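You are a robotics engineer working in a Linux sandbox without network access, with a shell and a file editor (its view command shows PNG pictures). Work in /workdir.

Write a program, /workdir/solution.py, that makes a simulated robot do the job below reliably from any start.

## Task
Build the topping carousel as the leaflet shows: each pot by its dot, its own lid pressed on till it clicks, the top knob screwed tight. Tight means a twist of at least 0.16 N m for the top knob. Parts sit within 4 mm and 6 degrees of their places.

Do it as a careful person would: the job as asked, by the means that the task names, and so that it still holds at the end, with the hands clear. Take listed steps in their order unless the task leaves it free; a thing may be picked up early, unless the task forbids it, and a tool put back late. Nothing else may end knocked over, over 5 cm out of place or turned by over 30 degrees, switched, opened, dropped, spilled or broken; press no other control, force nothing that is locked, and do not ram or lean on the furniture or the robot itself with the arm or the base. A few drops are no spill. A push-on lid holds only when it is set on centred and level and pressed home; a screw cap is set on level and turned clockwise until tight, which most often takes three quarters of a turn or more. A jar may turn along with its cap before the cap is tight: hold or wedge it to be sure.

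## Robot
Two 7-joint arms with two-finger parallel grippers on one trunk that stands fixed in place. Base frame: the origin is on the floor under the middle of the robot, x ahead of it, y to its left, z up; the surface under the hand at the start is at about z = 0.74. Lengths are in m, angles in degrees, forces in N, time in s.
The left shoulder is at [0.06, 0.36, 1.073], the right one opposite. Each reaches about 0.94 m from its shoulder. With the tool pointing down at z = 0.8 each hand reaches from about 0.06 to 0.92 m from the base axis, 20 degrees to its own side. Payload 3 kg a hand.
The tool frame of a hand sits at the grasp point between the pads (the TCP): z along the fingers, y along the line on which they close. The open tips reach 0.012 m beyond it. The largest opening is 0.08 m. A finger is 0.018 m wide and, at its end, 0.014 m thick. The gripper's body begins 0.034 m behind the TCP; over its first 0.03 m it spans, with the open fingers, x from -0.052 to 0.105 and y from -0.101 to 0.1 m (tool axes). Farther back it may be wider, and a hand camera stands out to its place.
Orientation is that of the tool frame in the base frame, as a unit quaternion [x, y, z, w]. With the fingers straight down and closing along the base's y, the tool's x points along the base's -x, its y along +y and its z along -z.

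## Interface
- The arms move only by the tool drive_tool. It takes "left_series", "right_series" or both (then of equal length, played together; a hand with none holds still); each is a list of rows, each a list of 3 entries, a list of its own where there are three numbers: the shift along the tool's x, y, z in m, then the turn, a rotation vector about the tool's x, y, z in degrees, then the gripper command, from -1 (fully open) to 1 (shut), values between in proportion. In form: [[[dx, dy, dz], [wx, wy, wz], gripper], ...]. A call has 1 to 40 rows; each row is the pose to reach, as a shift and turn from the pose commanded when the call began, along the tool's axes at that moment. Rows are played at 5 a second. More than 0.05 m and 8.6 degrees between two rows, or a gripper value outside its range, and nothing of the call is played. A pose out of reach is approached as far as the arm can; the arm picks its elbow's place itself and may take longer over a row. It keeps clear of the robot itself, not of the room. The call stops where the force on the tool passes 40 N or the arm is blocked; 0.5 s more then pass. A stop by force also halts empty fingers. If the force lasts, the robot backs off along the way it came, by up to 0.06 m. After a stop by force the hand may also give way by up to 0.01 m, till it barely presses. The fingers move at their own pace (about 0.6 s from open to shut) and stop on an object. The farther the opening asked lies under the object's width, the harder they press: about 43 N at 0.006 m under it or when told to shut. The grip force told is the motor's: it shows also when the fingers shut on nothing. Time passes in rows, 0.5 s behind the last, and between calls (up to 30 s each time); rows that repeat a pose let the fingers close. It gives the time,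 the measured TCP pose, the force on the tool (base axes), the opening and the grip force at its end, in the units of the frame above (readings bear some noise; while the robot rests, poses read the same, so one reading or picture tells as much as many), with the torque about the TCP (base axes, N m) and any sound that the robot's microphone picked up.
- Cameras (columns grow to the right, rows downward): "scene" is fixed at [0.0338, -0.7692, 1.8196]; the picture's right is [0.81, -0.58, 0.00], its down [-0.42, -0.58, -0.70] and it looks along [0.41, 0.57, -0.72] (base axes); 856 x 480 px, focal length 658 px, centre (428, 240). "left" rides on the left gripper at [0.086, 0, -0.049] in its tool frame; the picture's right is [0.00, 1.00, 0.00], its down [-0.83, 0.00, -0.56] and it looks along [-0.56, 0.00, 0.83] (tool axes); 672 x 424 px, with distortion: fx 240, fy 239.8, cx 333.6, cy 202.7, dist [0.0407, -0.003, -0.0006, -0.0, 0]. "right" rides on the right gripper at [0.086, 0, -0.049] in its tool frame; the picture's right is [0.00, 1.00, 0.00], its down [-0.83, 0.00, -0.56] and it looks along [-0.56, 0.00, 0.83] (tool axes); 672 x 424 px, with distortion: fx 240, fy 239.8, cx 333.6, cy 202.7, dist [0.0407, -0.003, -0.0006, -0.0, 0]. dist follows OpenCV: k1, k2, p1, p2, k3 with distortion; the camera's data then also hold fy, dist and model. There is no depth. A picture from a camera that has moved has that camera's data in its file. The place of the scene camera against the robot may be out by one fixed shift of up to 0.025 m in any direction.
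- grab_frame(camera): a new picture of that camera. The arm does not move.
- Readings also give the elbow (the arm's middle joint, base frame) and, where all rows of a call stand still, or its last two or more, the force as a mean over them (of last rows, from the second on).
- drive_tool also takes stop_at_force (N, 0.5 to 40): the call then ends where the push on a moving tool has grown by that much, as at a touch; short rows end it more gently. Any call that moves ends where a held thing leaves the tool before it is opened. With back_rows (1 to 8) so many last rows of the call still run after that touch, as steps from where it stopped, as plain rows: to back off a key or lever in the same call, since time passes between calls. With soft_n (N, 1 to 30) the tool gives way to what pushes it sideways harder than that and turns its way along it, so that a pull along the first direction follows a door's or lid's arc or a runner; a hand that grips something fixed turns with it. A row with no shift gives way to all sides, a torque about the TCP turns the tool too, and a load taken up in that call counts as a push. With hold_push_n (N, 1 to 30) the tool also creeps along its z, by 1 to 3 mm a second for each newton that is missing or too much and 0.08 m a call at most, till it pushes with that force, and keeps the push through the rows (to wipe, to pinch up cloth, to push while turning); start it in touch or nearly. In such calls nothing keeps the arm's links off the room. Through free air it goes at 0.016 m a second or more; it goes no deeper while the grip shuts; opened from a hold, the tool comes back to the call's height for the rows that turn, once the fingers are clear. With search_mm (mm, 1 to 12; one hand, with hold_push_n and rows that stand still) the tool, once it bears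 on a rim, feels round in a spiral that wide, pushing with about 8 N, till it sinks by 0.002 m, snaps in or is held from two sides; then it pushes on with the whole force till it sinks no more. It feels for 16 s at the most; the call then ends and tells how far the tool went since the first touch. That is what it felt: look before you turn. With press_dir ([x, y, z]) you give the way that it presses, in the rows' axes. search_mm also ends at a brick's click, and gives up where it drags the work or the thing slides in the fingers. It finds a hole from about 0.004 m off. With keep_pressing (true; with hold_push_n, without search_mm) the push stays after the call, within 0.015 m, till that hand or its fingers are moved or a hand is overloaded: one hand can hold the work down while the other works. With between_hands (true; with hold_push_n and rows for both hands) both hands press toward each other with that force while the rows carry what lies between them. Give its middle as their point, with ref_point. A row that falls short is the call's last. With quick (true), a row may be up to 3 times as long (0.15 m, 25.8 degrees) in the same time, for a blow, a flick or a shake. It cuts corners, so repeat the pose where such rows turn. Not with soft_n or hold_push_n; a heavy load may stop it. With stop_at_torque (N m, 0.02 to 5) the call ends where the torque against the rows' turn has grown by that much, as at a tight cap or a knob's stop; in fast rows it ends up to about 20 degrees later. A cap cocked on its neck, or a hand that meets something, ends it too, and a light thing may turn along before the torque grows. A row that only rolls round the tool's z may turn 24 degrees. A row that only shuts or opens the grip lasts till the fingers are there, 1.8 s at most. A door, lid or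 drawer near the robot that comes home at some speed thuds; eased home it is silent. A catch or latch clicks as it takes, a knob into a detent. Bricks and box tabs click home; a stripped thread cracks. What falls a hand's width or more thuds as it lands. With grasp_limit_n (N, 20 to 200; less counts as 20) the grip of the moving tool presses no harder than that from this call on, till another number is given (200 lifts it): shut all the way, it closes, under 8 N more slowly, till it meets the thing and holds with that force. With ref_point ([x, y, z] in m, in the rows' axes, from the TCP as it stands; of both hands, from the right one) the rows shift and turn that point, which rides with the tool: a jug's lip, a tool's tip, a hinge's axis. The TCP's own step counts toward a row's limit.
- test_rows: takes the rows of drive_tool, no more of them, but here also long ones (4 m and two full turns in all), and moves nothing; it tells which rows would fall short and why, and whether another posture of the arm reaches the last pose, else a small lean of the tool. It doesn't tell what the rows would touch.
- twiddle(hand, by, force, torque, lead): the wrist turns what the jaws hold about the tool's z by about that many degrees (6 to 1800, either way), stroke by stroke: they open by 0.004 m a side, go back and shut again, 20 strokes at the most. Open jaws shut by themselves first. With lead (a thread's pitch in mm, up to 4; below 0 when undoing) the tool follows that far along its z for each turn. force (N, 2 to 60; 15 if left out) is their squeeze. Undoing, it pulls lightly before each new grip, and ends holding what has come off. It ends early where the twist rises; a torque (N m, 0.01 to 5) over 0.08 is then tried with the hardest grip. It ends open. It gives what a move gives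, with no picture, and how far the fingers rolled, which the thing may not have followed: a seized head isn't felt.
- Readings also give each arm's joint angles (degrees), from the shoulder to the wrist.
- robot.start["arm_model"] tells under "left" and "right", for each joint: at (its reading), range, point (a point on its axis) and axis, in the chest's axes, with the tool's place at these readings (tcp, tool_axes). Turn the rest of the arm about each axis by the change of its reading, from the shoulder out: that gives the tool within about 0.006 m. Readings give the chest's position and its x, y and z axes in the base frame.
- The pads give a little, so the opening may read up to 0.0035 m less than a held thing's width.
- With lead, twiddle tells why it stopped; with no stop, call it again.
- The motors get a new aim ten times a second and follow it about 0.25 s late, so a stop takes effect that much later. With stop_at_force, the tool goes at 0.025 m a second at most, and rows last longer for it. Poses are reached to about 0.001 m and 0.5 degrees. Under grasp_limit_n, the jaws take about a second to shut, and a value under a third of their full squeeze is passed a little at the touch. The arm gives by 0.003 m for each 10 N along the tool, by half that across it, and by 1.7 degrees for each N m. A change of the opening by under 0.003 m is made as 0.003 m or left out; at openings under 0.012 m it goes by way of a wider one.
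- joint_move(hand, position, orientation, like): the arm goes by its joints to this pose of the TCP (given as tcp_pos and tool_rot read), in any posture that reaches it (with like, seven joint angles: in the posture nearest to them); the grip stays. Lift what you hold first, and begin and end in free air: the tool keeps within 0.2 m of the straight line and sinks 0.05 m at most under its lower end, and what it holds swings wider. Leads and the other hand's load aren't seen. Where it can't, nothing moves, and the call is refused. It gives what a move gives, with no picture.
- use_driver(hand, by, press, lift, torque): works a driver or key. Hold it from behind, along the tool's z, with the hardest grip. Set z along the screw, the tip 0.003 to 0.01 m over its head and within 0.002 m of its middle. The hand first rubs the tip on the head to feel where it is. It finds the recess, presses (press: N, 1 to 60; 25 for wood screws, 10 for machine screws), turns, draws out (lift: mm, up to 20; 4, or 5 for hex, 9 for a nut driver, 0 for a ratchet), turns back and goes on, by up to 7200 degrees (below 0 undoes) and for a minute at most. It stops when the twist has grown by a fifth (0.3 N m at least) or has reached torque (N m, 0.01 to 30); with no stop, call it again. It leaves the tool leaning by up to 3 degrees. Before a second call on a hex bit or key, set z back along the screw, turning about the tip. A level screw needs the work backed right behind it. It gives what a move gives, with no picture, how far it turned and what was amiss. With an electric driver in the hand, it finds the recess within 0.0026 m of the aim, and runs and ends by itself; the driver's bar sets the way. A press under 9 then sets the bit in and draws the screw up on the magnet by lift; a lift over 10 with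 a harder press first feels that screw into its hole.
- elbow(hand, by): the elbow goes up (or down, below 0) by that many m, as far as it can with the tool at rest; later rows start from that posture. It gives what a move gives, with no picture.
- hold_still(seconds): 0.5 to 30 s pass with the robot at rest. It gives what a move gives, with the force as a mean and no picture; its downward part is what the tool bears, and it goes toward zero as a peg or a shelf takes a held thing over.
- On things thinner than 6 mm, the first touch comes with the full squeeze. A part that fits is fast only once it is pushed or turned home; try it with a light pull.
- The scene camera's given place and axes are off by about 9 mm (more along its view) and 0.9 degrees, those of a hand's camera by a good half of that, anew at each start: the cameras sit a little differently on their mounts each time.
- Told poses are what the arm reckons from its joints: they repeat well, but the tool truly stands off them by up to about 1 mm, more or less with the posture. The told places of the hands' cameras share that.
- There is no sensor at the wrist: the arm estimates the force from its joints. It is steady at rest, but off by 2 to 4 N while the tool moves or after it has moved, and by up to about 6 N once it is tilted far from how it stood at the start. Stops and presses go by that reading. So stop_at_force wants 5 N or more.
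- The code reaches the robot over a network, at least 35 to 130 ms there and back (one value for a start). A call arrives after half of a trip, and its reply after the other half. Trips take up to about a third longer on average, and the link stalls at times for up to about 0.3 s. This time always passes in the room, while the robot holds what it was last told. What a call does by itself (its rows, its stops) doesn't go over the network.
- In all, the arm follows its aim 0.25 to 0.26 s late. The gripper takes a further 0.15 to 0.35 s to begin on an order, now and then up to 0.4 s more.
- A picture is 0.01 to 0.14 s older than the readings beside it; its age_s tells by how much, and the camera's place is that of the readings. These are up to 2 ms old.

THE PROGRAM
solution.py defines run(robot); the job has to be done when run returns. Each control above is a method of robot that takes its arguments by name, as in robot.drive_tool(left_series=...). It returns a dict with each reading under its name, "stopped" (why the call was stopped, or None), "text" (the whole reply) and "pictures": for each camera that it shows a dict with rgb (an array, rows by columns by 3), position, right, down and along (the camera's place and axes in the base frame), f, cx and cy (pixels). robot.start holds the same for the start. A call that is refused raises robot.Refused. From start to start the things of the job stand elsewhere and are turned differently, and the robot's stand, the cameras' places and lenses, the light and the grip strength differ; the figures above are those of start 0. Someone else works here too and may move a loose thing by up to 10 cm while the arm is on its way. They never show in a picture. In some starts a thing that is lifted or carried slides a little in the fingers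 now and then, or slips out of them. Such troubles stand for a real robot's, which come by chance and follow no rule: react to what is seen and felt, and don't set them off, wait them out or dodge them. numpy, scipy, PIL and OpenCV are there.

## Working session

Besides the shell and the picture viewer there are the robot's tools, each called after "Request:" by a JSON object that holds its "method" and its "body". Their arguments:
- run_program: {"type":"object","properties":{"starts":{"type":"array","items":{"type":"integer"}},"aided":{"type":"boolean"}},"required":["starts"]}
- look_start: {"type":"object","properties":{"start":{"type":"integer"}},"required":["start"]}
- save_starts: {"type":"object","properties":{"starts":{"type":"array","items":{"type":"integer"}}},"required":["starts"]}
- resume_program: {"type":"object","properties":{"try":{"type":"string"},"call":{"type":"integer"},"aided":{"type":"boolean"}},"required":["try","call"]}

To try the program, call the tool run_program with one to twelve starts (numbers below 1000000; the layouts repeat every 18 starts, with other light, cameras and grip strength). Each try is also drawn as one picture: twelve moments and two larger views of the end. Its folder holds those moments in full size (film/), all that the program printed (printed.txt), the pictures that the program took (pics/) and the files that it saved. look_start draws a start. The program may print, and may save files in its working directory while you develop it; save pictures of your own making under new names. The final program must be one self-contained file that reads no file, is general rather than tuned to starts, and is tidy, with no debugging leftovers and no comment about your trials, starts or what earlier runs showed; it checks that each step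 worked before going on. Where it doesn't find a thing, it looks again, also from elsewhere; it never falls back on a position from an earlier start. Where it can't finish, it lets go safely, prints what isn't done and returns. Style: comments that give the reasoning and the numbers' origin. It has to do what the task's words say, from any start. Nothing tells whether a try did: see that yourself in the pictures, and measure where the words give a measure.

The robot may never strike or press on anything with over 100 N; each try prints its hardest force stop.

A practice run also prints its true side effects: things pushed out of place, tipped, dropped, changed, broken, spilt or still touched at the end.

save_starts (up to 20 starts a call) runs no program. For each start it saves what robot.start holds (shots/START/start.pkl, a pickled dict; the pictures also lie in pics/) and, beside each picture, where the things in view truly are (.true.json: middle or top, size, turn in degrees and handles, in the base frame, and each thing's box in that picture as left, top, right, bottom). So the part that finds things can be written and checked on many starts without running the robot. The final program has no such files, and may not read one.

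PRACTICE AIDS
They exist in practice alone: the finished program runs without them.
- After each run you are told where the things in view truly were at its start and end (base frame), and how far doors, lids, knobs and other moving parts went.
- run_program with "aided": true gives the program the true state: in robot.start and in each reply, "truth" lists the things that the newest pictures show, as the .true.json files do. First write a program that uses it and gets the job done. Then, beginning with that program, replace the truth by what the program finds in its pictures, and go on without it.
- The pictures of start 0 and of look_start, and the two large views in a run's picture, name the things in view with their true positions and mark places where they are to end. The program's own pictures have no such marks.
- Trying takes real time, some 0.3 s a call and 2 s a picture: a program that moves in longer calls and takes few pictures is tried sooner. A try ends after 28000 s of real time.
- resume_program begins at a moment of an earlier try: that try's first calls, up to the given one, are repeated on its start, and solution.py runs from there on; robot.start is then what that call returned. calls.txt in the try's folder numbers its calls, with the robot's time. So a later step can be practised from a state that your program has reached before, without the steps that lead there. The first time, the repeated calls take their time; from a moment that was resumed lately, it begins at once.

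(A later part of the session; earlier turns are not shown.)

```bash
cd /workdir; sed -n 266,440p dev/src/60_job*
```

```text
        strain += arm.chain.solve(poses[:, :3] + hover * UP, yaws, tool_rotation(yaws, pitch))[0]
        return 0.75 * strain + np.where(gaps > 0, 6 * ramp(gaps, BERTH, 0) ** 2, np.inf)

    def taking(self, thing, arm, yaws, pitch, shallow):
        """The costs of taking a thing. Grips like those that have failed on it cost more."""
        shyness = sum(ramp(abs(yaws - grip.yaw), 50, 0) for grip in self.tried[thing.name]
                      if (grip.arm, grip.pitch) == (arm, pitch))
        return (self.costs(arm, thing.grip_point(yaws, pitch, shallow), yaws, pitch, thing.width, [thing])
                + shyness + 2 * shallow)

    def best_grip(self, thing, goal, pitches, shallows=(0,), turn=(0, YAW_STEP), hover=HOVER, skip=()):
        """The best way to take a thing and set it down at goal with one hand, if there is any."""
        yaws, foot = YAWS, self.table["foot"]
        end_yaws = yaws + wrap(turn[0], YAW_STEP)
        turns = end_yaws - yaws[:, None]
        turning = np.where(abs(wrap(turns - turn[0], turn[1])) < 1, abs(turns) / 400, np.inf)
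        # Round the spindle, the camera should face the middle: it then sees the whole turntable.
        if 0.03 < apart(foot.pos, goal) < 0.1:
            turning += 0.7 * (1 - np.cos(np.radians(end_yaws - bearing(foot.pos - goal))))
        least, best = np.inf, None
        for shallow, (rank, pitch), arm in itertools.product(shallows, enumerate(pitches), self.arms):
            if 2 * shallow + 0.7 * rank > least:
                continue
            taking = self.taking(thing, arm, yaws, pitch, shallow)
            if np.isinf(taking).all():
                continue
            tcps = thing.put(goal, np.eye(3)).grip_point(end_yaws, pitch, shallow)
            setting = self.costs(arm, tcps, end_yaws, pitch, thing.width, [thing, *skip], hover)
            total = taking[:, None] + setting + turning + 0.7 * rank + 0.3 * arm.parked
            if total.min() < least:
                first, last = np.unravel_index(total.argmin(), total.shape)
                least, best = total.min(), Grip(arm, yaws[first], pitch, shallow, end_yaws[last])
        note("grip", thing.name, best and (round(float(least), 2), best.arm.side, *np.round(best[1:], 1).tolist()))  # DBG
        return best

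    def release_height(self, thing):
        """The lowest that a part's underside gets while it is held."""
        seat = self.table.seat(thing)[1]
        if thing.kind in ("ring", "turntable"):
            return max(seat[2], SPINDLE_TIP - SPINDLE_ROOM - thing.shape.grip[0] - dip(-40))
        return seat[2]

    def hover_height(self, thing):
        """The height of a part's underside from which the camera sees its seat below it."""
        return self.table.seat(thing)[2] + (0.025 if thing.kind in STACK else 0.035)

    def grip_to_seat(self, thing):
        guide, seat, _ = self.table.seat(thing)
        goal = at_height(seat, self.release_height(thing))
        skip = [self.table["foot"]] if thing.kind in STACK else [guide] if thing.kind == "lid" else []
        return self.best_grip(thing, goal, PITCHES[thing.kind], turn=self.table.turn_due(thing),
                              hover=self.hover_height(thing) - goal[2], skip=skip)

    def landing(self, arm, thing, load, yaw, pitch, spots):
        """The first spot where the hand can set a load down at this pitch, and the yaw for it."""
        yaws = yaw + np.arange(-180, 181, YAW_STEP)
        for spot in spots:
            tcp = spot + (stand_off(load, pitch) + 0.003) * UP
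            cost = self.costs(arm, tcp, yaws, pitch, thing.width, [thing])
            if cost.min() < 5:
                return spot, yaws[np.argmin(cost + abs(yaws - yaw) / 200)]
        return None

    def move_aside(self, thing, away_from=()):
        """Set a thing on a free spot: away from some places, or else one from which it can go
        to its seat."""
        if not self.best_grip(thing, thing.pos, TABLE_PITCHES, SHALLOWS):
            return False
        middle = thing.pos[1] if away_from else (thing.pos[1] + self.table["foot"].pos[1]) / 2
        for spot in self.table.free_spots(thing, (0.45, middle), away_from):
            if away_from or self.grip_to_seat(thing.put(spot, thing.rot)):
                if grip := self.best_grip(thing, spot, TABLE_PITCHES, SHALLOWS):
                    self.pick(thing, grip)
                    self.set_down(grip.arm, spot, grip.end_yaw, grip.pitch)
                    return True
        return False

    def stand_up(self, thing, away_from=()):
        """Grip a fallen or leaning thing across its axis and turn it upright by pitching the hand.

        The hand pitches through 90 degrees at the most, so a thing that lies on its head
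        goes onto its side first; one that is hemmed in is first moved as it lies.
        """
        axis, options = thing.rot[:, 2], []
        yaws = wrap(bearing(axis), YAW_STEP) + YAWS
        yaws = np.array([yaw for yaw in yaws if abs(axis @ heading(yaw + 90)) < 0.2])
        # A thing rights itself from well within the lean at which it would topple.
        play = 0.6 * np.degrees(np.arctan2(thing.shape.sole, thing.shape.height / 2))
        pitches = LEAN_RANGE[1], 10, -5, -20, -32, -45
        for arm, pitch, shallow in itertools.product(self.arms, pitches, SHALLOWS):
            for yaw, cost in zip(yaws, self.taking(thing, arm, yaws, pitch, shallow)):
                lean = np.degrees(np.arctan2(axis @ heading(yaw), axis[2]))
                cost += 15 * abs(axis @ heading(yaw + 90))
                for aim in (0, -90, 90, 180):
                    wanted = pitch + wrap(lean - aim)
                    miss = abs(wanted - np.clip(wanted, *LEAN_RANGE))
                    if np.isfinite(cost) and miss < (12 if aim else play):
                        options.append((cost + abs(aim) / 15 + miss / 10 + abs(wanted) / 100,
                                        Grip(arm, yaw, pitch, shallow, None), np.clip(wanted, *LEAN_RANGE)))
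        spots = self.table.free_spots(thing, (0.5, thing.pos[1]), away_from)
        for _, grip, end_pitch in sorted(options, key=lambda entry: entry[0])[:12]:
            tcp = thing.grip_point(grip.yaw, grip.pitch, grip.shallow)
            load = (thing.to_base(thing.shape.skin) - tcp) @ tool_rotation(grip.yaw, grip.pitch)
            if landing := self.landing(grip.arm, thing, load, grip.yaw, end_pitch, spots):
                note("stand up", thing.name, grip.arm.side, grip[1:], end_pitch, landing, _)  # DBG
                self.pick(thing, grip)
                self.set_down(grip.arm, *landing, end_pitch)
                return True
        return False

    def pull_out(self, thing):
        """Draw a thing from under the turntable and set it on a free spot.

        The hand comes down outside the rim, and leans so that its open fingers can slide in
        below it. It drags the thing no farther than it must, as that would shove a tray along.
        """
        table, options = self.table, []
        out = heading(bearing(thing.pos - table["turntable"].pos))
        across = abs(wrap(YAWS - bearing(out), 180)) < 12
        least = 0.002 * sum(table.overhung(thing.put(thing.pos + pull * out, thing.rot))
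                            for pull in np.arange(0.002, OUTSIDE, 0.002))
        wide, shut = OPEN - CLEARANCE, thing.width - CLEARANCE
        for arm, pitch, shallow in itertools.product(self.arms, (22, -20, -35, -48), SHALLOWS):
            tcps = thing.grip_point(YAWS, pitch, shallow)
            points = arm.body(np.c_[tcps, YAWS, np.full(len(YAWS), pitch)], OPEN)[1]
            cost = (self.costs(arm, tcps + OUTSIDE * out, YAWS, pitch, wide, [thing]) + 2 * shallow
                    + self.costs(arm, tcps, YAWS, pitch, wide, [thing, table["turntable"]]))
            cost[~across | table.meets_turntable(points).any(1)] = np.inf
            if np.isinf(cost).all():
                continue
            for pull in least + np.array([0.006, 0.014, 0.022]):
                total = cost + 200 * pull + self.costs(arm, tcps + pull * out, YAWS, pitch, shut, [thing])
                best = total.argmin()
                if np.isfinite(total[best]):
                    options.append((total[best], arm, tcps[best], YAWS[best], pitch, pull))
        if not options:
            return False
        _, arm, tcp, yaw, pitch, pull = min(options, key=lambda entry: entry[0])
        note("pull", thing.name, _, arm.side, yaw, pitch, least, pull)  # DBG
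        outside, drawn = tcp + OUTSIDE * out, tcp + pull * out + 0.002 * UP
        thing.doubted, self.came_from = True, []
        self.take_turn(arm)
        self.travel(arm, outside + HOVER * UP, yaw, pitch, OPEN)
        if arm.feel_along(outside, tcp):
            arm.move(opening=0, rest=3)
            if abs(arm.width - thing.width) < 0.006:
                arm.take(thing)
                if arm.feel_along(drawn, drawn + 0.05 * UP, force=10):
                    self.put_back(arm)
                    return True
                arm.feel_along(at_height(arm.aim, drawn[2]))
                arm.held = None
            arm.move(opening=OPEN, rest=3)
        arm.move(outside, step=0.01)
        arm.rise(HOVER)
        return True

    def make_room(self, thing):
        """Move the loose neighbour that most likely keeps the hands from a thing or its seat."""
        places = thing.pos, self.table.seat(thing)[1]
        near = [(min(apart(other.pos, place) for place in places) - other.top + TABLE_Z, other)
                for other in self.table.known() if not other.done and other is not thing]
        for gap, other in sorted(near, key=lambda entry: entry[0]):
            if gap < 0.1 and (self.stand_up if other.tilt > 8 else self.move_aside)(other, places):
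                return
        thing.doubted = True
        raise Trouble("no hand could get at it")

    def advance(self, thing):
        """Take a part one step nearer to its seat: upright, then within one hand's reach, then home."""
        for other in self.table.known():
            self.table.rest(other)
        if self.table.overhung(thing) and self.pull_out(thing):
            return
        if thing.tilt > 8:
```

```bash
cd /workdir; sed -n 548,700p runs/045_start84/notes.txt | cut -c1-190
```

```text
211  505.7 confirm orange lid [0.595  0.2634 0.8116] [-1.1 -0.1 -0.6] yaw 46.6 tilt 0.8 e 0.64 c 0.84
211  505.7 SEATED orange lid [-1.1 -0.1 -0.6] tilt 0.8 turn 0.0
211  505.7 ===== green lid advance
211  505.7 grip green lid (5.65, 'right', 160.0, -15.0, 0.0, 210.0)
211  505.7 route left cost 0.63 top 1.150 low 0.919 aside 0.00 n 16
212  511.1     mv l goal [0.33 0.47 1.15] 0/0 err [-1.1  0.3 -0.8] F [-1.8  0.5  0.6] w 0.0709 j [-36 -51  10 150   8  81 -31]  
213  512.3 straighten left [-22.6, -50.1, 0.5, 149.6, 0.2, 80.4, -22.5] 0
213  512.3 route right cost 0.92 top 1.150 low 0.845 aside 0.00 n 27
214  517.8     mv r goal [ 0.6912 -0.4088  0.9061] 125/-12 err [-0.5  0.3  0.7] F [ 0.  -1.7  1.3] w 0.0706 j [ -10   24    8  114  -21   36 -112]  
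215  520.0     mv r goal [ 0.7772 -0.3751  0.8329] 160/-15 err [-0.1 -0.2 -0.1] F [1.4 0.2 0.1] w 0.0706 j [ -14   43   14   97  -28   29 -141]  
216  520.0 confirm green lid [ 0.7773 -0.3761  0.7389] [ 0.1 -1.  -1.1] yaw 0.0 tilt 0.0 e 0.67 c 0.69
216  520.0 face green lid eye 0.92 match -0.09
217  523.3     mv r goal [ 0.7773 -0.3761  0.777 ] 160/-15 err [ 0.5 -0.2  0.3] F [ 0.8 -1.1 -0.8] w 0.0706 j [ -12   50   11   94  -30   25 -139] stop_at_f=7 
218  523.3 confirm green lid [ 0.7769 -0.376   0.739 ] [-0.4  0.  -1. ] yaw 0.0 tilt 0.0 e 0.63 c 0.88
219  525.0     mv r goal [ 0.7769 -0.376   0.7579] 160/-15 err [ 0.5 -0.1  0.2] F [ 0.2 -0.3  1.7] w 0.0706 j [ -11   52   10   93  -31   24 -139] stop_at_f=7 
220  526.8     mv r goal [ 0.7769 -0.376   0.7579] 160/-15 err [ 0.5 -0.2  0.2] F [ 0.2 -0.3  1.7] w 0.0548 j [ -11   52   10   93  -31   24 -139]  
220  526.8 route right cost 3.91 top 0.884 low 0.772 aside 0.04 n 29
221  535.2     mv r goal [0.6661 0.212  0.8766] 210/-15 err [ 0.8  0.5 -0.6] F [-0.4 -0.9 -0.1] w 0.0548 j [  29   65   28   54  -35   53 -152]  
222  535.2 in hand green lid [-0.3 -0.3 -0.8] lean -0.7 e 0.52
222  535.2 confirm turntable [0.5864 0.1783 0.776 ] [0.4 0.6 0. ] yaw 83.9 tilt 0.0 e 0.60 c 0.64
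222  535.2 dots 0 0 0
222  535.2 confirm green pot [0.6674 0.214  0.7799] [ 1.6  1.2 -0.6] yaw -5.0 tilt 0.0 e 0.55 c 0.88
223  537.4     mv r goal [0.6678 0.214  0.8498] 210/-15 err [ 0.3  0.7 -0.7] F [ 0.8 -1.1  0.3] w 0.0548 j [  30   68   27   51  -36   52 -153] stop_at_f=7 
224  540.3     mv r goal [0.6678 0.2141 0.8271] 210/-15 err [ 1.1 -0.4 11.7] F [1.4 0.  0.2] w 0.0548 j [  30   70   27   51  -36   51 -153] stop_at_f=6 stopped in row 12 (right hand): touch
225  541.3     mv r goal [0.6678 0.2141 0.8458] 210/-15 err [-0.1  0.3  0.8] F [ 1.1 -0.4  0. ] w 0.0548 j [  30   69   27   51  -35   52 -153]  
226  542.2     mv r goal [0.6692 0.2148 0.8478] 210/-15 err [ 0.1 -0.2  1. ] F [ 0.5 -1.1 -1.1] w 0.0548 j [  30   69   27   50  -35   52 -153]  
227  545.4     mv r goal [0.6692 0.2148 0.8271] 210/-15 err [0.7 0.8 8.5] F [-0.1 -1.2 -0.1] w 0.0548 j [  31   71   27   49  -35   52 -153] stop_at_f=6 stopped in row 13 (right hand): touch
228  550.0     mv r goal [0.6692 0.2148 0.8151] 210/-15 err [ 2.1  1.6 18.1] F [-0.1 -1.1  3. ] w 0.0548 j [  31   71   26   49  -36   51 -153] stop_at_f=22 stopped in row 20 (right hand): t
229  555.2     mv r goal [0.6692 0.2148 0.8111] 210/-15 err [ 4.1  4.2 15.4] F [-4.4 -2.5 24. ] w 0.0551 j [  32   72   26   48  -36   50 -153] stop_at_f=29 
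229  555.2 TROUBLE green lid it did not click
230  556.6     mv r goal [0.6733 0.219  0.8768] 210/-15 err [ -1.5  -2.8 -17.2] F [ 0.6 -0.4 -0.6] w 0.0548 j [  30   68   27   50  -35   52 -153]  
230  556.6 route right cost 3.81 top 0.863 low 0.773 aside 0.04 n 29
231  565.1     mv r goal [ 0.7769 -0.376   0.773 ] 170/-15 err [-0.7  0.5 -1.4] F [-0.2 -2.   0.8] w 0.0548 j [ -18   51   17   95  -35   23 -147]  
232  567.8     mv r goal [ 0.7769 -0.376   0.757 ] 170/-15 err [-0.2  0.   1.8] F [-1.1 -1.6  6.2] w 0.0548 j [ -17   53   16   94  -36   22 -147] stop_at_f=6 
233  569.4     mv r goal [ 0.7768 -0.376   0.7573] 170/-15 err [ 0.1  0.4 -2.1] F [-0.2 -0.9 -0.1] w 0.0709 j [ -17   53   16   93  -36   23 -147]  
234  570.8     mv r goal [ 0.7769 -0.3759  0.832 ] 170/-15 err [-0.7 -0.3 -1.1] F [ 0.6 -1.2  1. ] w 0.0709 j [ -20   44   20   98  -33   28 -149]  
235  570.8 confirm green lid [ 0.7726 -0.3757  0.7387] [-4.2 -0.1 -1.3] yaw 9.6 tilt 0.0 e 0.67 c 0.69
236  572.5     mv r goal [ 0.7768 -0.376   0.8318] 170/-15 err [-0.7 -0.3 -1. ] F [ 0.7 -1.1  0.7] w 0.0799 j [ -20   44   20   98  -33   28 -149]  
237  574.5     mv r goal [ 0.7767 -0.376   0.959 ] 170/-15 err [-0.1  0.6 -1. ] F [ 0.3 -0.8  1.4] w 0.0799 j [ -25   32   28   98  -26   39 -155]  
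237  574.5 ===== foot find
237  574.5 find foot
237  574.5 route right cost 0.93 top 1.150 low 0.966 aside 0.00 n 29
238  580.2     mv r goal [ 0.4257 -0.5127  1.1159] 21/-3 err [-1.1  0.4 -1.3] F [-0.3 -0.4 -0.1] w 0.0799 j [-34 -28  11 139   3  71 -46]  
239  582.6     mv r goal [ 0.33 -0.55  1.15] -20/0 err [-0.4  0.6 -0.8] F [-0.2 -0.9  0.8] w 0.0799 j [-46 -43   8 145   6  77 -21]  
239  582.6 route left cost 0.66 top 1.150 low 1.022 aside 0.00 n 11
240  586.8     mv l goal [0.5281 0.1676 1.0075] 11/-10 err [-0.7 -0.3 -0.3] F [-2.7  0.8 -0.5] w 0.0799 j [-13   2  34 125   4  62  30]  
241  586.8 route left cost 0.26 top 1.012 low 1.008 aside 0.04 n 14
242  591.3     mv l goal [0.5797 0.2161 1.0118] -79/-15 err [-0.8 -0.3 -0.3] F [-0.4  3.3  0.4] w 0.0799 j [-14   8  34 119 -19  64 -49]  
243  591.3 route left cost 0.26 top 1.012 low 1.012 aside 0.05 n 14
244  595.8     mv l goal [0.6243 0.1851 1.0118] -169/-15 err [-0.9 -0.3  0. ] F [-1.6  3.6 -0.2] w 0.0799 j [ -24    8   43  124  -20   39 -136]  
245  595.8 confirm turntable [0.5855 0.1774 0.776 ] [-0.9 -0.8 -0. ] yaw 84.4 tilt 0.0 e 0.65 c 0.88
245  595.8 dots 15 0 15
245  595.8 ===== green lid advance
245  595.8 grip green lid (5.82, 'right', 110.0, -15.0, 0.0, 210.0)
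245  595.8 route left cost 0.79 top 1.150 low 1.017 aside 0.00 n 26
246  602.1     mv l goal [0.3653 0.4358 1.1389] -20/-2 err [ 0.2 -0.2 -0.7] F [-0.9  0.4  0.6] w 0.0799 j [-46 -49  25 147  17  81 -52]  
247  603.9     mv l goal [0.33 0.47 1.15] 0/0 err [ 0.2 -0.3 -0.4] F [-1.7  1.9 -0.3] w 0.0799 j [-52 -54  22 149  18  84 -41]  
248  605.5 straighten left [-22.6, -49.8, 0.4, 149.4, 0.2, 80.6, -22.2] 0
248  605.5 route right cost 0.90 top 1.150 low 0.850 aside 0.00 n 20
249  611.7     mv r goal [ 0.7726 -0.3757  0.8329] 110/-15 err [ 0.2 -0.1 -0.6] F [-0.5 -0.6  0.7] w 0.07 j [-17  47  22  89 -42  48 -83]  
250  611.7 confirm green lid [ 0.7732 -0.3758  0.7387] [ 0.7 -0.1 -1.3] yaw 9.6 tilt 0.0 e 0.67 c 0.88
250  611.7 face green lid eye 0.92 match 0.01
251  615.0     mv r goal [ 0.7732 -0.3758  0.777 ] 110/-15 err [ 0.4 -0.1 -0.7] F [ 0.4 -1.3  0.9] w 0.07 j [-15  53  19  86 -44  45 -81] stop_at_f=7 
252  615.0 confirm green lid [ 0.7729 -0.3753  0.7386] [-0.3  0.5 -1.4] yaw 9.6 tilt 0.0 e 0.66 c 0.88
253  616.7     mv r goal [ 0.7729 -0.3753  0.7579] 110/-15 err [ 0.  -0.4 -0.5] F [ 0.3 -0.8  0. ] w 0.07 j [-14  55  18  86 -44  43 -80] stop_at_f=7 
254  618.5     mv r goal [ 0.7729 -0.3754  0.7578] 110/-15 err [-0.1 -0.3 -0.4] F [ 0.4 -0.8  0. ] w 0.0548 j [-14  55  18  86 -44  43 -80]  
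254  618.5 route right cost 3.94 top 0.875 low 0.771 aside 0.08 n 29
255  626.8     mv r goal [0.6665 0.2141 0.8753] 210/-15 err [-1.  -0.5 -0.5] F [1.  0.1 0.1] w 0.0548 j [  23   69   42   53  -50   57 -148]  
256  626.8 in hand green lid [-1.1 -0.5 -0.1] lean 1.0 e 0.53
256  626.8 confirm turntable [0.5862 0.1784 0.776 ] [0.6 0.9 0. ] yaw 84.4 tilt 0.0 e 0.57 c 0.69
256  626.8 dots 0 0 0
256  626.8 confirm green pot [0.6687 0.2157 0.7793] [ 1.9  0.7 -0.7] yaw -4.5 tilt 0.0 e 0.57 c 0.75
257  629.0     mv r goal [0.6684 0.2148 0.8477] 210/-15 err [-1.  -0.1  0.1] F [-0.3 -0.8  0.9] w 0.0548 j [  24   72   41   50  -51   56 -149] stop_at_f=7 
258  632.5     mv r goal [0.6682 0.2148 0.825 ] 210/-15 err [ 0.6 -0.2  8.9] F [ 0.6 -1.3  3.9] w 0.0548 j [  25   74   40   49  -51   55 -149] stop_at_f=6 stopped in row 14 (right hand): to
259  637.1     mv r goal [0.6682 0.2148 0.813 ] 210/-15 err [ 0.9  1.1 19.1] F [ 1.  -0.6  3.5] w 0.0545 j [  25   74   40   49  -51   54 -149] stop_at_f=21.1 stopped in row 20 (right hand):
260  642.3     mv r goal [0.6682 0.2148 0.809 ] 210/-15 err [ 2.   2.5 22.2] F [ 1.6 -1.6  3.5] w 0.0545 j [  26   74   39   49  -50   54 -149] stop_at_f=28.5 stopped in row 23 (right hand):
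260  642.3 TROUBLE green lid it did not click
261  643.5     mv r goal [0.6682 0.2148 0.8747] 210/-15 err [ 2.1  1.8 -1.5] F [ 0.6 -0.2  0.5] w 0.0545 j [  24   70   40   51  -49   56 -149]  
261  643.5 route right cost 3.72 top 0.873 low 0.772 aside 0.04 n 29
262  651.8     mv r goal [ 0.7727 -0.3754  0.7715] 170/-15 err [-0.8  1.  -4.3] F [-0.1 -0.8  0.8] w 0.0545 j [ -27   54   28   94  -51   27 -138]  
263  653.2     mv r goal [ 0.7727 -0.3754  0.7555] 170/-15 err [-0.5  1.   7.9] F [ 1.2 -1.   0.9] w 0.0545 j [ -27   55   27   94  -51   27 -138] stop_at_f=6 stopped in row 4 (right hand): 
264  654.8     mv r goal [ 0.7722 -0.3747  0.7634] 170/-15 err [ 0.   0.3 -0. ] F [ 1.2 -1.   0.6] w 0.0706 j [ -27   55   27   94  -51   27 -138]  
265  656.1     mv r goal [ 0.7722 -0.3747  0.8384] 170/-15 err [-0.9 -0.  -0.3] F [ 0.  -1.   1.1] w 0.0706 j [ -30   47   32   98  -46   32 -142]  
266  656.1 confirm green lid [ 0.7703 -0.3761  0.7389] [-3.  -2.3 -1.1] yaw 69.6 tilt 0.0 e 0.67 c 0.70
267  657.8     mv r goal [ 0.772  -0.3747  0.8384] 170/-15 err [-0.6 -0.  -0.3] F [-0.1 -1.1  1.2] w 0.0799 j [ -30   47   32   98  -46   32 -142]  
268  659.6     mv r goal [ 0.7719 -0.3747  0.959 ] 170/-15 err [-1.2 -0.7  0.2] F [ 0.2 -0.7  0.2] w 0.0799 j [ -36   35   41   99  -37   42 -148]  
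268  659.6 ===== foot find
268  659.6 find foot
268  659.6 route right cost 0.92 top 1.150 low 0.966 aside 0.00 n 29
269  665.5     mv r goal [ 0.4247 -0.5125  1.1159] 21/-3 err [-2.1 -1.  -2.9] F [ 0.1 -0.9 -0.4] w 0.0799 j [-53 -31  27 140  12  71 -55]  
270  667.9     mv r goal [ 0.33 -0.55  1.15] -20/0 err [-0.5  0.3 -0.4] F [ 0.9 -1.   0.3] w 0.0799 j [-62 -46  21 145  15  79 -31]  
271  669.4 straighten right [-34.2, -42.1, -0.8, 145.1, -0.3, 76.9, -14.8] 0
271  669.4 route left cost 0.66 top 1.150 low 1.022 aside 0.00 n 11
272  673.2     mv l goal [0.5279 0.1677 1.0075] 11/-10 err [-0.2 -0.  -0.3] F [-2.7  2.3 -0.6] w 0.0799 j [-12   2  34 125   5  62  30]  
273  673.2 route left cost 0.26 top 1.012 low 1.008 aside 0.04 n 14
274  677.7     mv l goal [0.5795 0.2162 1.0118] -79/-15 err [ 0.   0.5 -1.2] F [-0.7  4.  -0.9] w 0.0799 j [-14   8  34 118 -19  65 -49]  
275  677.7 route left cost 0.26 top 1.012 low 1.012 aside 0.05 n 14
276  682.2     mv l goal [0.624  0.1852 1.0118] -169/-15 err [ 0.4  0.4 -1. ] F [-3.3  1.7 -0.4] w 0.0799 j [ -25    8   44  124  -21   39 -136]  
277  682.2 confirm turntable [0.5857 0.1774 0.776 ] [-0.4 -0.9 -0. ] yaw 85.2 tilt 0.0 e 0.64 c 0.89
277  682.2 dots 15.2 0 15.2
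277  682.2 ===== green lid advance
277  682.2 grip green lid (4.68, 'right', 60.0, -15.0, 0.0, 210.0)
277  682.2 route left cost 0.79 top 1.150 low 1.017 aside 0.00 n 26
278  689.0     mv l goal [0.3653 0.4358 1.1389] -20/-2 err [-0.1  0.6  0.5] F [-1.4  1.6  0.5] w 0.0799 j [-45 -49  24 147  17  81 -52]  
279  690.8     mv l goal [0.33 0.47 1.15] 0/0 err [ 0.  -0.2 -0.1] F [-2.3  3.   0.6] w 0.0799 j [-52 -54  22 149  17  84 -41]  
280  692.4 straighten left [-22.8, -49.9, 0.5, 149.4, 0.3, 80.6, -22.3] 0
280  692.4 route right cost 0.87 top 1.150 low 0.859 aside 0.00 n 13
281  696.9     mv r goal [ 0.7703 -0.3761  0.8329] 60/-15 err [-0.5  0.1 -0.8] F [ 0.9 -0.8 -0.9] w 0.07 j [ -6  51  11  76 -24  64 -46]  
282  696.9 confirm green lid [ 0.7707 -0.3757  0.7392] [ 0.5  0.3 -0.8] yaw 69.6 tilt 0.0 e 0.67 c 0.88
282  696.9 face green lid eye 0.92 match -0.02
283  700.2     mv r goal [ 0.7707 -0.3757  0.777 ] 60/-15 err [-0.1 -0.2  0.1] F [-0.9 -1.2  0.1] w 0.07 j [ -6  57  10  74 -25  60 -45] stop_at_f=7 
284  700.2 confirm green lid [ 0.7709 -0.3754  0.7388] [ 0.1  0.3 -1.2] yaw 69.6 tilt 0.0 e 0.65 c 0.88
285  701.9     mv r goal [ 0.7709 -0.3754  0.7579] 60/-15 err [-0.1 -0.5  0.2] F [-0.5 -1.2  0.7] w 0.07 j [ -6  59  10  73 -25  59 -45] stop_at_f=7 
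286  703.7     mv r goal [ 0.7708 -0.3755  0.7579] 60/-15 err [0.6 0.2 0.1] F [-0.7 -1.1 -0.1] w 0.0548 j [ -5  59  10  73 -25  59 -45]  
286  703.7 route right cost 3.92 top 0.875 low 0.772 aside 0.08 n 29
287  711.2     mv r goal [0.6909 0.1979 0.8753] 205/-15 err [-0.5 -0.1 -1.6] F [ 0.4 -0.5  0. ] w 0.0548 j [  25   71   38   47  -46   58 -147]  
288  712.5     mv r goal [0.6675 0.2156 0.8753] 210/-15 err [-0.9 -0.1 -1. ] F [ 0.1 -0.8 -0.9] w 0.0548 j [  25   69   39   52  -46   57 -150]  
289  712.5 in hand green lid [ 0.4 -0.2 -0.6] lean 0.5 e 0.54
289  712.5 confirm turntable [0.5862 0.1781 0.776 ] [0.4 0.7 0. ] yaw 85.2 tilt 0.0 e 0.59 c 0.68
289  712.5 dots 0 160 0.5
289  712.5 confirm green pot [0.6691 0.2172 0.7789] [ 0.9  0.7 -0.3] yaw -3.7 tilt 0.0 e 0.52 c 0.71
290  714.7     mv r goal [0.6692 0.217  0.8486] 210/-15 err [ 0.  -0.4 -1.1] F [ 0.5 -1.1  1.6] w 0.0548 j [  26   72   38   49  -47   55 -150] stop_at_f=7 
291  717.5     mv r goal [0.6692 0.217  0.8259] 210/-15 err [ 0.1  1.  15. ] F [ 1.2 -1.3  3.2] w 0.0548 j [  27   73   37   47  -46   55 -151] stop_at_f=6 stopped in row 11 (right hand): to
292  718.4     mv r goal [0.6692 0.217  0.8479] 210/-15 err [ 0.2 -0.1 -1.3] F [ 0.8 -1.9  0.6] w 0.0548 j [  27   72   38   48  -46   55 -150]  
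293  719.4     mv r goal [0.6706 0.2178 0.8466] 210/-15 err [-0.1  0.5 -0.6] F [ 0.8 -1.  -1.2] w 0.0548 j [  27   73   38   47  -46   56 -151]  
294  721.5     mv r goal [0.6706 0.2179 0.8259] 210/-15 err [ 0.6  0.5 15.2] F [ 0.2 -0.8  2.4] w 0.0548 j [  28   74   37   46  -46   56 -151] stop_at_f=6 stopped in row 8 (right hand): tou
295  722.5     mv r goal [0.6706 0.2179 0.8481] 210/-15 err [-0.4  0.  -1. ] F [ 0.1  0.  -0.1] w 0.0548 j [  27   73   37   47  -46   56 -151]  
296  723.6     mv r goal [0.6678 0.2162 0.8466] 210/-15 err [-0.2 -0.4 -1.3] F [ 0.4 -0.6 -0.4] w 0.0548 j [  26   72   37   50  -46   55 -150]  
297  726.0     mv r goal [0.6678 0.2162 0.8259] 210/-15 err [ 0.3  0.4 13.6] F [ 0.3 -0.5  0.9] w 0.0548 j [  27   73   37   49  -46   55 -150] stop_at_f=6 stopped in row 9 (right hand): tou
298  727.0     mv r goal [0.6678 0.2162 0.8465] 210/-15 err [ 0.1  0.4 -0. ] F [ 0.9 -0.9 -0.5] w 0.0548 j [  26   72   37   50  -46   55 -150]  
299  728.0     mv r goal [0.67   0.2156 0.8466] 210/-15 err [0.  0.1 0.1] F [ 0.4 -1.3  0.5] w 0.0548 j [  26   72   37   49  -46   55 -151]  
300  730.5     mv r goal [0.67   0.2156 0.8259] 210/-15 err [ 0.7  0.5 14.6] F [ 0.4 -1.   4.2] w 0.0548 j [  26   73   37   49  -46   54 -151] stop_at_f=6 stopped in row 10 (right hand): to
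301  731.5     mv r goal [0.67   0.2156 0.8475] 210/-15 err [-0.2 -0.6 -2.2] F [ 0.4 -1.2  0.1] w 0.0548 j [  27   72   37   49  -46   55 -150]  
302  732.6     mv r goal [0.6684 0.2184 0.8466] 210/-15 err [ 0.1  0.6 -1.3] F [ 1.  -0.7  0.2] w 0.0548 j [  27   73   37   48  -46   55 -151]  
303  734.8     mv r goal [0.6684 0.2185 0.8259] 210/-15 err [ 0.3  0.5 14.3] F [ 0.8 -2.1  2.9] w 0.0548 j [  28   73   36   47  -46   55 -151] stop_at_f=6 stopped in row 8 (right hand): tou
304  735.7     mv r goal [0.6684 0.2185 0.8472] 210/-15 err [-0.4 -0.1 -1.3] F [ 0.5 -1.3  0. ] w 0.0548 j [  27   72   37   48  -46   55 -150]  
305  736.9     mv r goal [0.672  0.2186 0.8466] 210/-15 err [-0.8 -0.2 -0.5] F [ 0.4 -1.3  0.4] w 0.0548 j [  28   73   37   46  -46   56 -151]  
306  739.4     mv r goal [0.6718 0.2186 0.8259] 210/-15 err [ 1.3  0.7 14.5] F [ 1.  -1.1  3.4] w 0.0548 j [  28   74   36   45  -45   55 -152] stop_at_f=6 stopped in row 9 (right hand): tou
307  740.3     mv r goal [0.6718 0.2186 0.8474] 210/-15 err [-0.3 -0.4 -1.9] F [ 1.6 -1.   0.2] w 0.0548 j [  28   73   36   47  -45   55 -151]  
308  741.3     mv r goal [0.672  0.2163 0.8466] 210/-15 err [-0.4  0.5 -1.5] F [ 1.4 -0.1 -0.7] w 0.0548 j [  27   73   36   48  -45   55 -151]  
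309  743.5     mv r goal [0.672  0.2163 0.8259] 210/-15 err [ 0.6  1.  14.5] F [ 0.9 -0.2  1.9] w 0.0548 j [  27   73   36   47  -45   54 -151] stop_at_f=6 stopped in row 8 (right hand): tou
310  744.5     mv r goal [0.672  0.2163 0.8474] 210/-15 err [-0.5  0.1 -2.3] F [ 0.1 -0.4  0.5] w 0.0548 j [  27   73   36   47  -45   55 -151]  
311  745.6     mv r goal [0.6699 0.2199 0.8466] 210/-15 err [-0.   0.1 -1.2] F [ 0.4 -0.1 -0.5] w 0.0548 j [  28   73   36   46  -45   56 -151]  
312  748.1     mv r goal [0.6699 0.2199 0.8259] 210/-15 err [ 0.2  0.  14. ] F [ 1.  -0.2  2.4] w 0.0548 j [  28   74   36   46  -45   56 -152] stop_at_f=6 stopped in row 9 (right hand): tou
313  749.0     mv r goal [0.6699 0.2199 0.8469] 210/-15 err [ 0.1  0.  -1.8] F [ 0.   0.5 -0.6] w 0.0548 j [  28   73   36   46  -45   56 -151]  
314  750.2     mv r goal [0.6664 0.2154 0.8466] 210/-15 err [ 0.2  0.3 -1.2] F [ 0.7 -0.6  0.5] w 0.0548 j [  26   71   36   50  -45   54 -150]  
315  753.6     mv r goal [0.6665 0.2155 0.8259] 210/-15 err [0.1 0.5 5.1] F [ 0.4 -0.2  3.7] w 0.0548 j [  27   72   36   50  -46   53 -150] stop_at_f=6 stopped in row 14 (right hand): touch
316  757.8     mv r goal [0.6665 0.2155 0.8139] 210/-15 err [ 0.2  1.7 13.9] F [-3.9 -4.1 20.6] w 0.0548 j [  27   73   35   50  -45   52 -150] stop_at_f=21.3 heard: snap
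317  760.3     mv r goal [0.6667 0.2172 0.8278] 210/-15 err [ -0.5  -1.8 -14.7] F [ 1.5 -0.6 -0.4] w 0.0709 j [  28   74   35   49  -45   52 -150]  
318  761.6     mv r goal [0.6662 0.2154 0.8881] 210/-15 err [0.1 0.3 0.5] F [ 1.1 -1.4 -0.4] w 0.0709 j [  26   67   36   52  -43   57 -151]  
319  761.6 confirm turntable [0.5862 0.1785 0.776 ] [0.1 0.4 0. ] yaw 86.3 tilt 0.0 e 0.67 c 0.70
319  761.6 dots 3.2 0 3.2
319  761.6 confirm green lid [0.6649 0.2172 0.8108] [-3.5 -1.9 -0.5] yaw -139.3 tilt 1.3 e 0.66 c 0.66
```

```bash
cd /workdir/dev; python3 tr.py 045_start84 219-232 "green pot" "green lid" 2>&1 | head -40;  python3 tr.py 045_start84 254-262 "green pot" "green lid" | head -40; python3 tr.py 045_start84 286-320 "green pot" "green lid" | head -80; cat tr.py
```

```text
220 green lid ([0.778, -0.376, 0.748], 0, 138.0)
221 green lid ([0.667, 0.213, 0.866], 0, -172.0)
223 green lid ([0.669, 0.215, 0.839], 0, -172.0)
224 green lid ([0.669, 0.214, 0.829], 10, -172.0)
225 green lid ([0.668, 0.215, 0.836], 10, -172.0)
226 green lid ([0.669, 0.215, 0.838], 10, -172.0)
227 green lid ([0.67, 0.215, 0.826], 15, -172.0)
228 green lid ([0.671, 0.216, 0.824], 17, -172.0)
229 green lid ([0.672, 0.218, 0.823], 19, -172.0)
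230 green lid ([0.67, 0.215, 0.856], 18, -172.0)
231 green lid ([0.775, -0.375, 0.768], 18, 148.0)
232 green lid ([0.775, -0.376, 0.755], 18, 148.0)
254 green lid ([0.773, -0.377, 0.748], 0, 150.0)
255 green lid ([0.666, 0.214, 0.865], 0, -110.0)
257 green lid ([0.669, 0.215, 0.838], 0, -110.0)
258 green lid ([0.669, 0.215, 0.824], 16, -108.0)
259 green lid ([0.669, 0.216, 0.823], 17, -107.0)
260 green lid ([0.67, 0.217, 0.823], 17, -107.0)
261 green lid ([0.67, 0.217, 0.865], 18, -107.0)
262 green lid ([0.772, -0.374, 0.759], 18, -147.0)
286 green lid ([0.771, -0.376, 0.748], 0, -147.0)
287 green lid ([0.691, 0.198, 0.864], 0, -2.0)
288 green lid ([0.667, 0.216, 0.864], 0, 4.0)
290 green lid ([0.669, 0.217, 0.837], 0, 4.0)
291 green lid ([0.67, 0.218, 0.831], 2, 4.0)
292 green lid ([0.67, 0.217, 0.836], 2, 4.0)
293 green lid ([0.671, 0.219, 0.835], 2, 4.0)
294 green lid ([0.671, 0.219, 0.831], 2, 4.0)
295 green lid ([0.671, 0.218, 0.837], 2, 4.0)
296 green lid ([0.668, 0.216, 0.835], 2, 4.0)
297 green lid ([0.668, 0.217, 0.829], 5, 4.0)
298 green lid ([0.668, 0.217, 0.836], 5, 4.0)
299 green lid ([0.67, 0.216, 0.836], 5, 4.0)
300 green lid ([0.671, 0.217, 0.83], 4, 3.0)
301 green lid ([0.67, 0.215, 0.835], 5, 3.0)
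302 green lid ([0.669, 0.219, 0.835], 5, 3.0)
303 green lid ([0.669, 0.219, 0.83], 5, 3.0)
304 green lid ([0.668, 0.219, 0.836], 5, 3.0)
305 green lid ([0.672, 0.219, 0.836], 5, 3.0)
306 green lid ([0.673, 0.22, 0.83], 5, 3.0)
307 green lid ([0.672, 0.219, 0.835], 5, 3.0)
308 green lid ([0.672, 0.217, 0.835], 5, 3.0)
309 green lid ([0.673, 0.218, 0.83], 4, 3.0)
310 green lid ([0.672, 0.217, 0.835], 5, 3.0)
311 green lid ([0.67, 0.22, 0.835], 5, 3.0)
312 green lid ([0.67, 0.22, 0.83], 5, 3.0)
313 green lid ([0.67, 0.22, 0.835], 5, 3.0)
314 green lid ([0.667, 0.216, 0.835], 5, 3.0)
315 green lid ([0.667, 0.216, 0.821], 6, 3.0)
316 green lid ([0.667, 0.218, 0.818], 3, 4.0)
317 green lid ([0.665, 0.217, 0.82], 0, 4.0)
import pickle,sys
s,c=pickle.load(open('/workdir/runs/%s/calls.pkl'%sys.argv[1],'rb'))
a,b=map(int,sys.argv[2].split('-')); last={}
for i,(n,k,r) in enumerate(c):
    for t in r.get('truth') or []:
        if any(w in t['name'] for w in sys.argv[3:]):
            v=(t['centre'],t['tilt'],t['yaw'])
            if last.get(t['name'])!=v and a<=i+1<=b: print(i+1,t['name'],v)
            last[t['name']]=v
```

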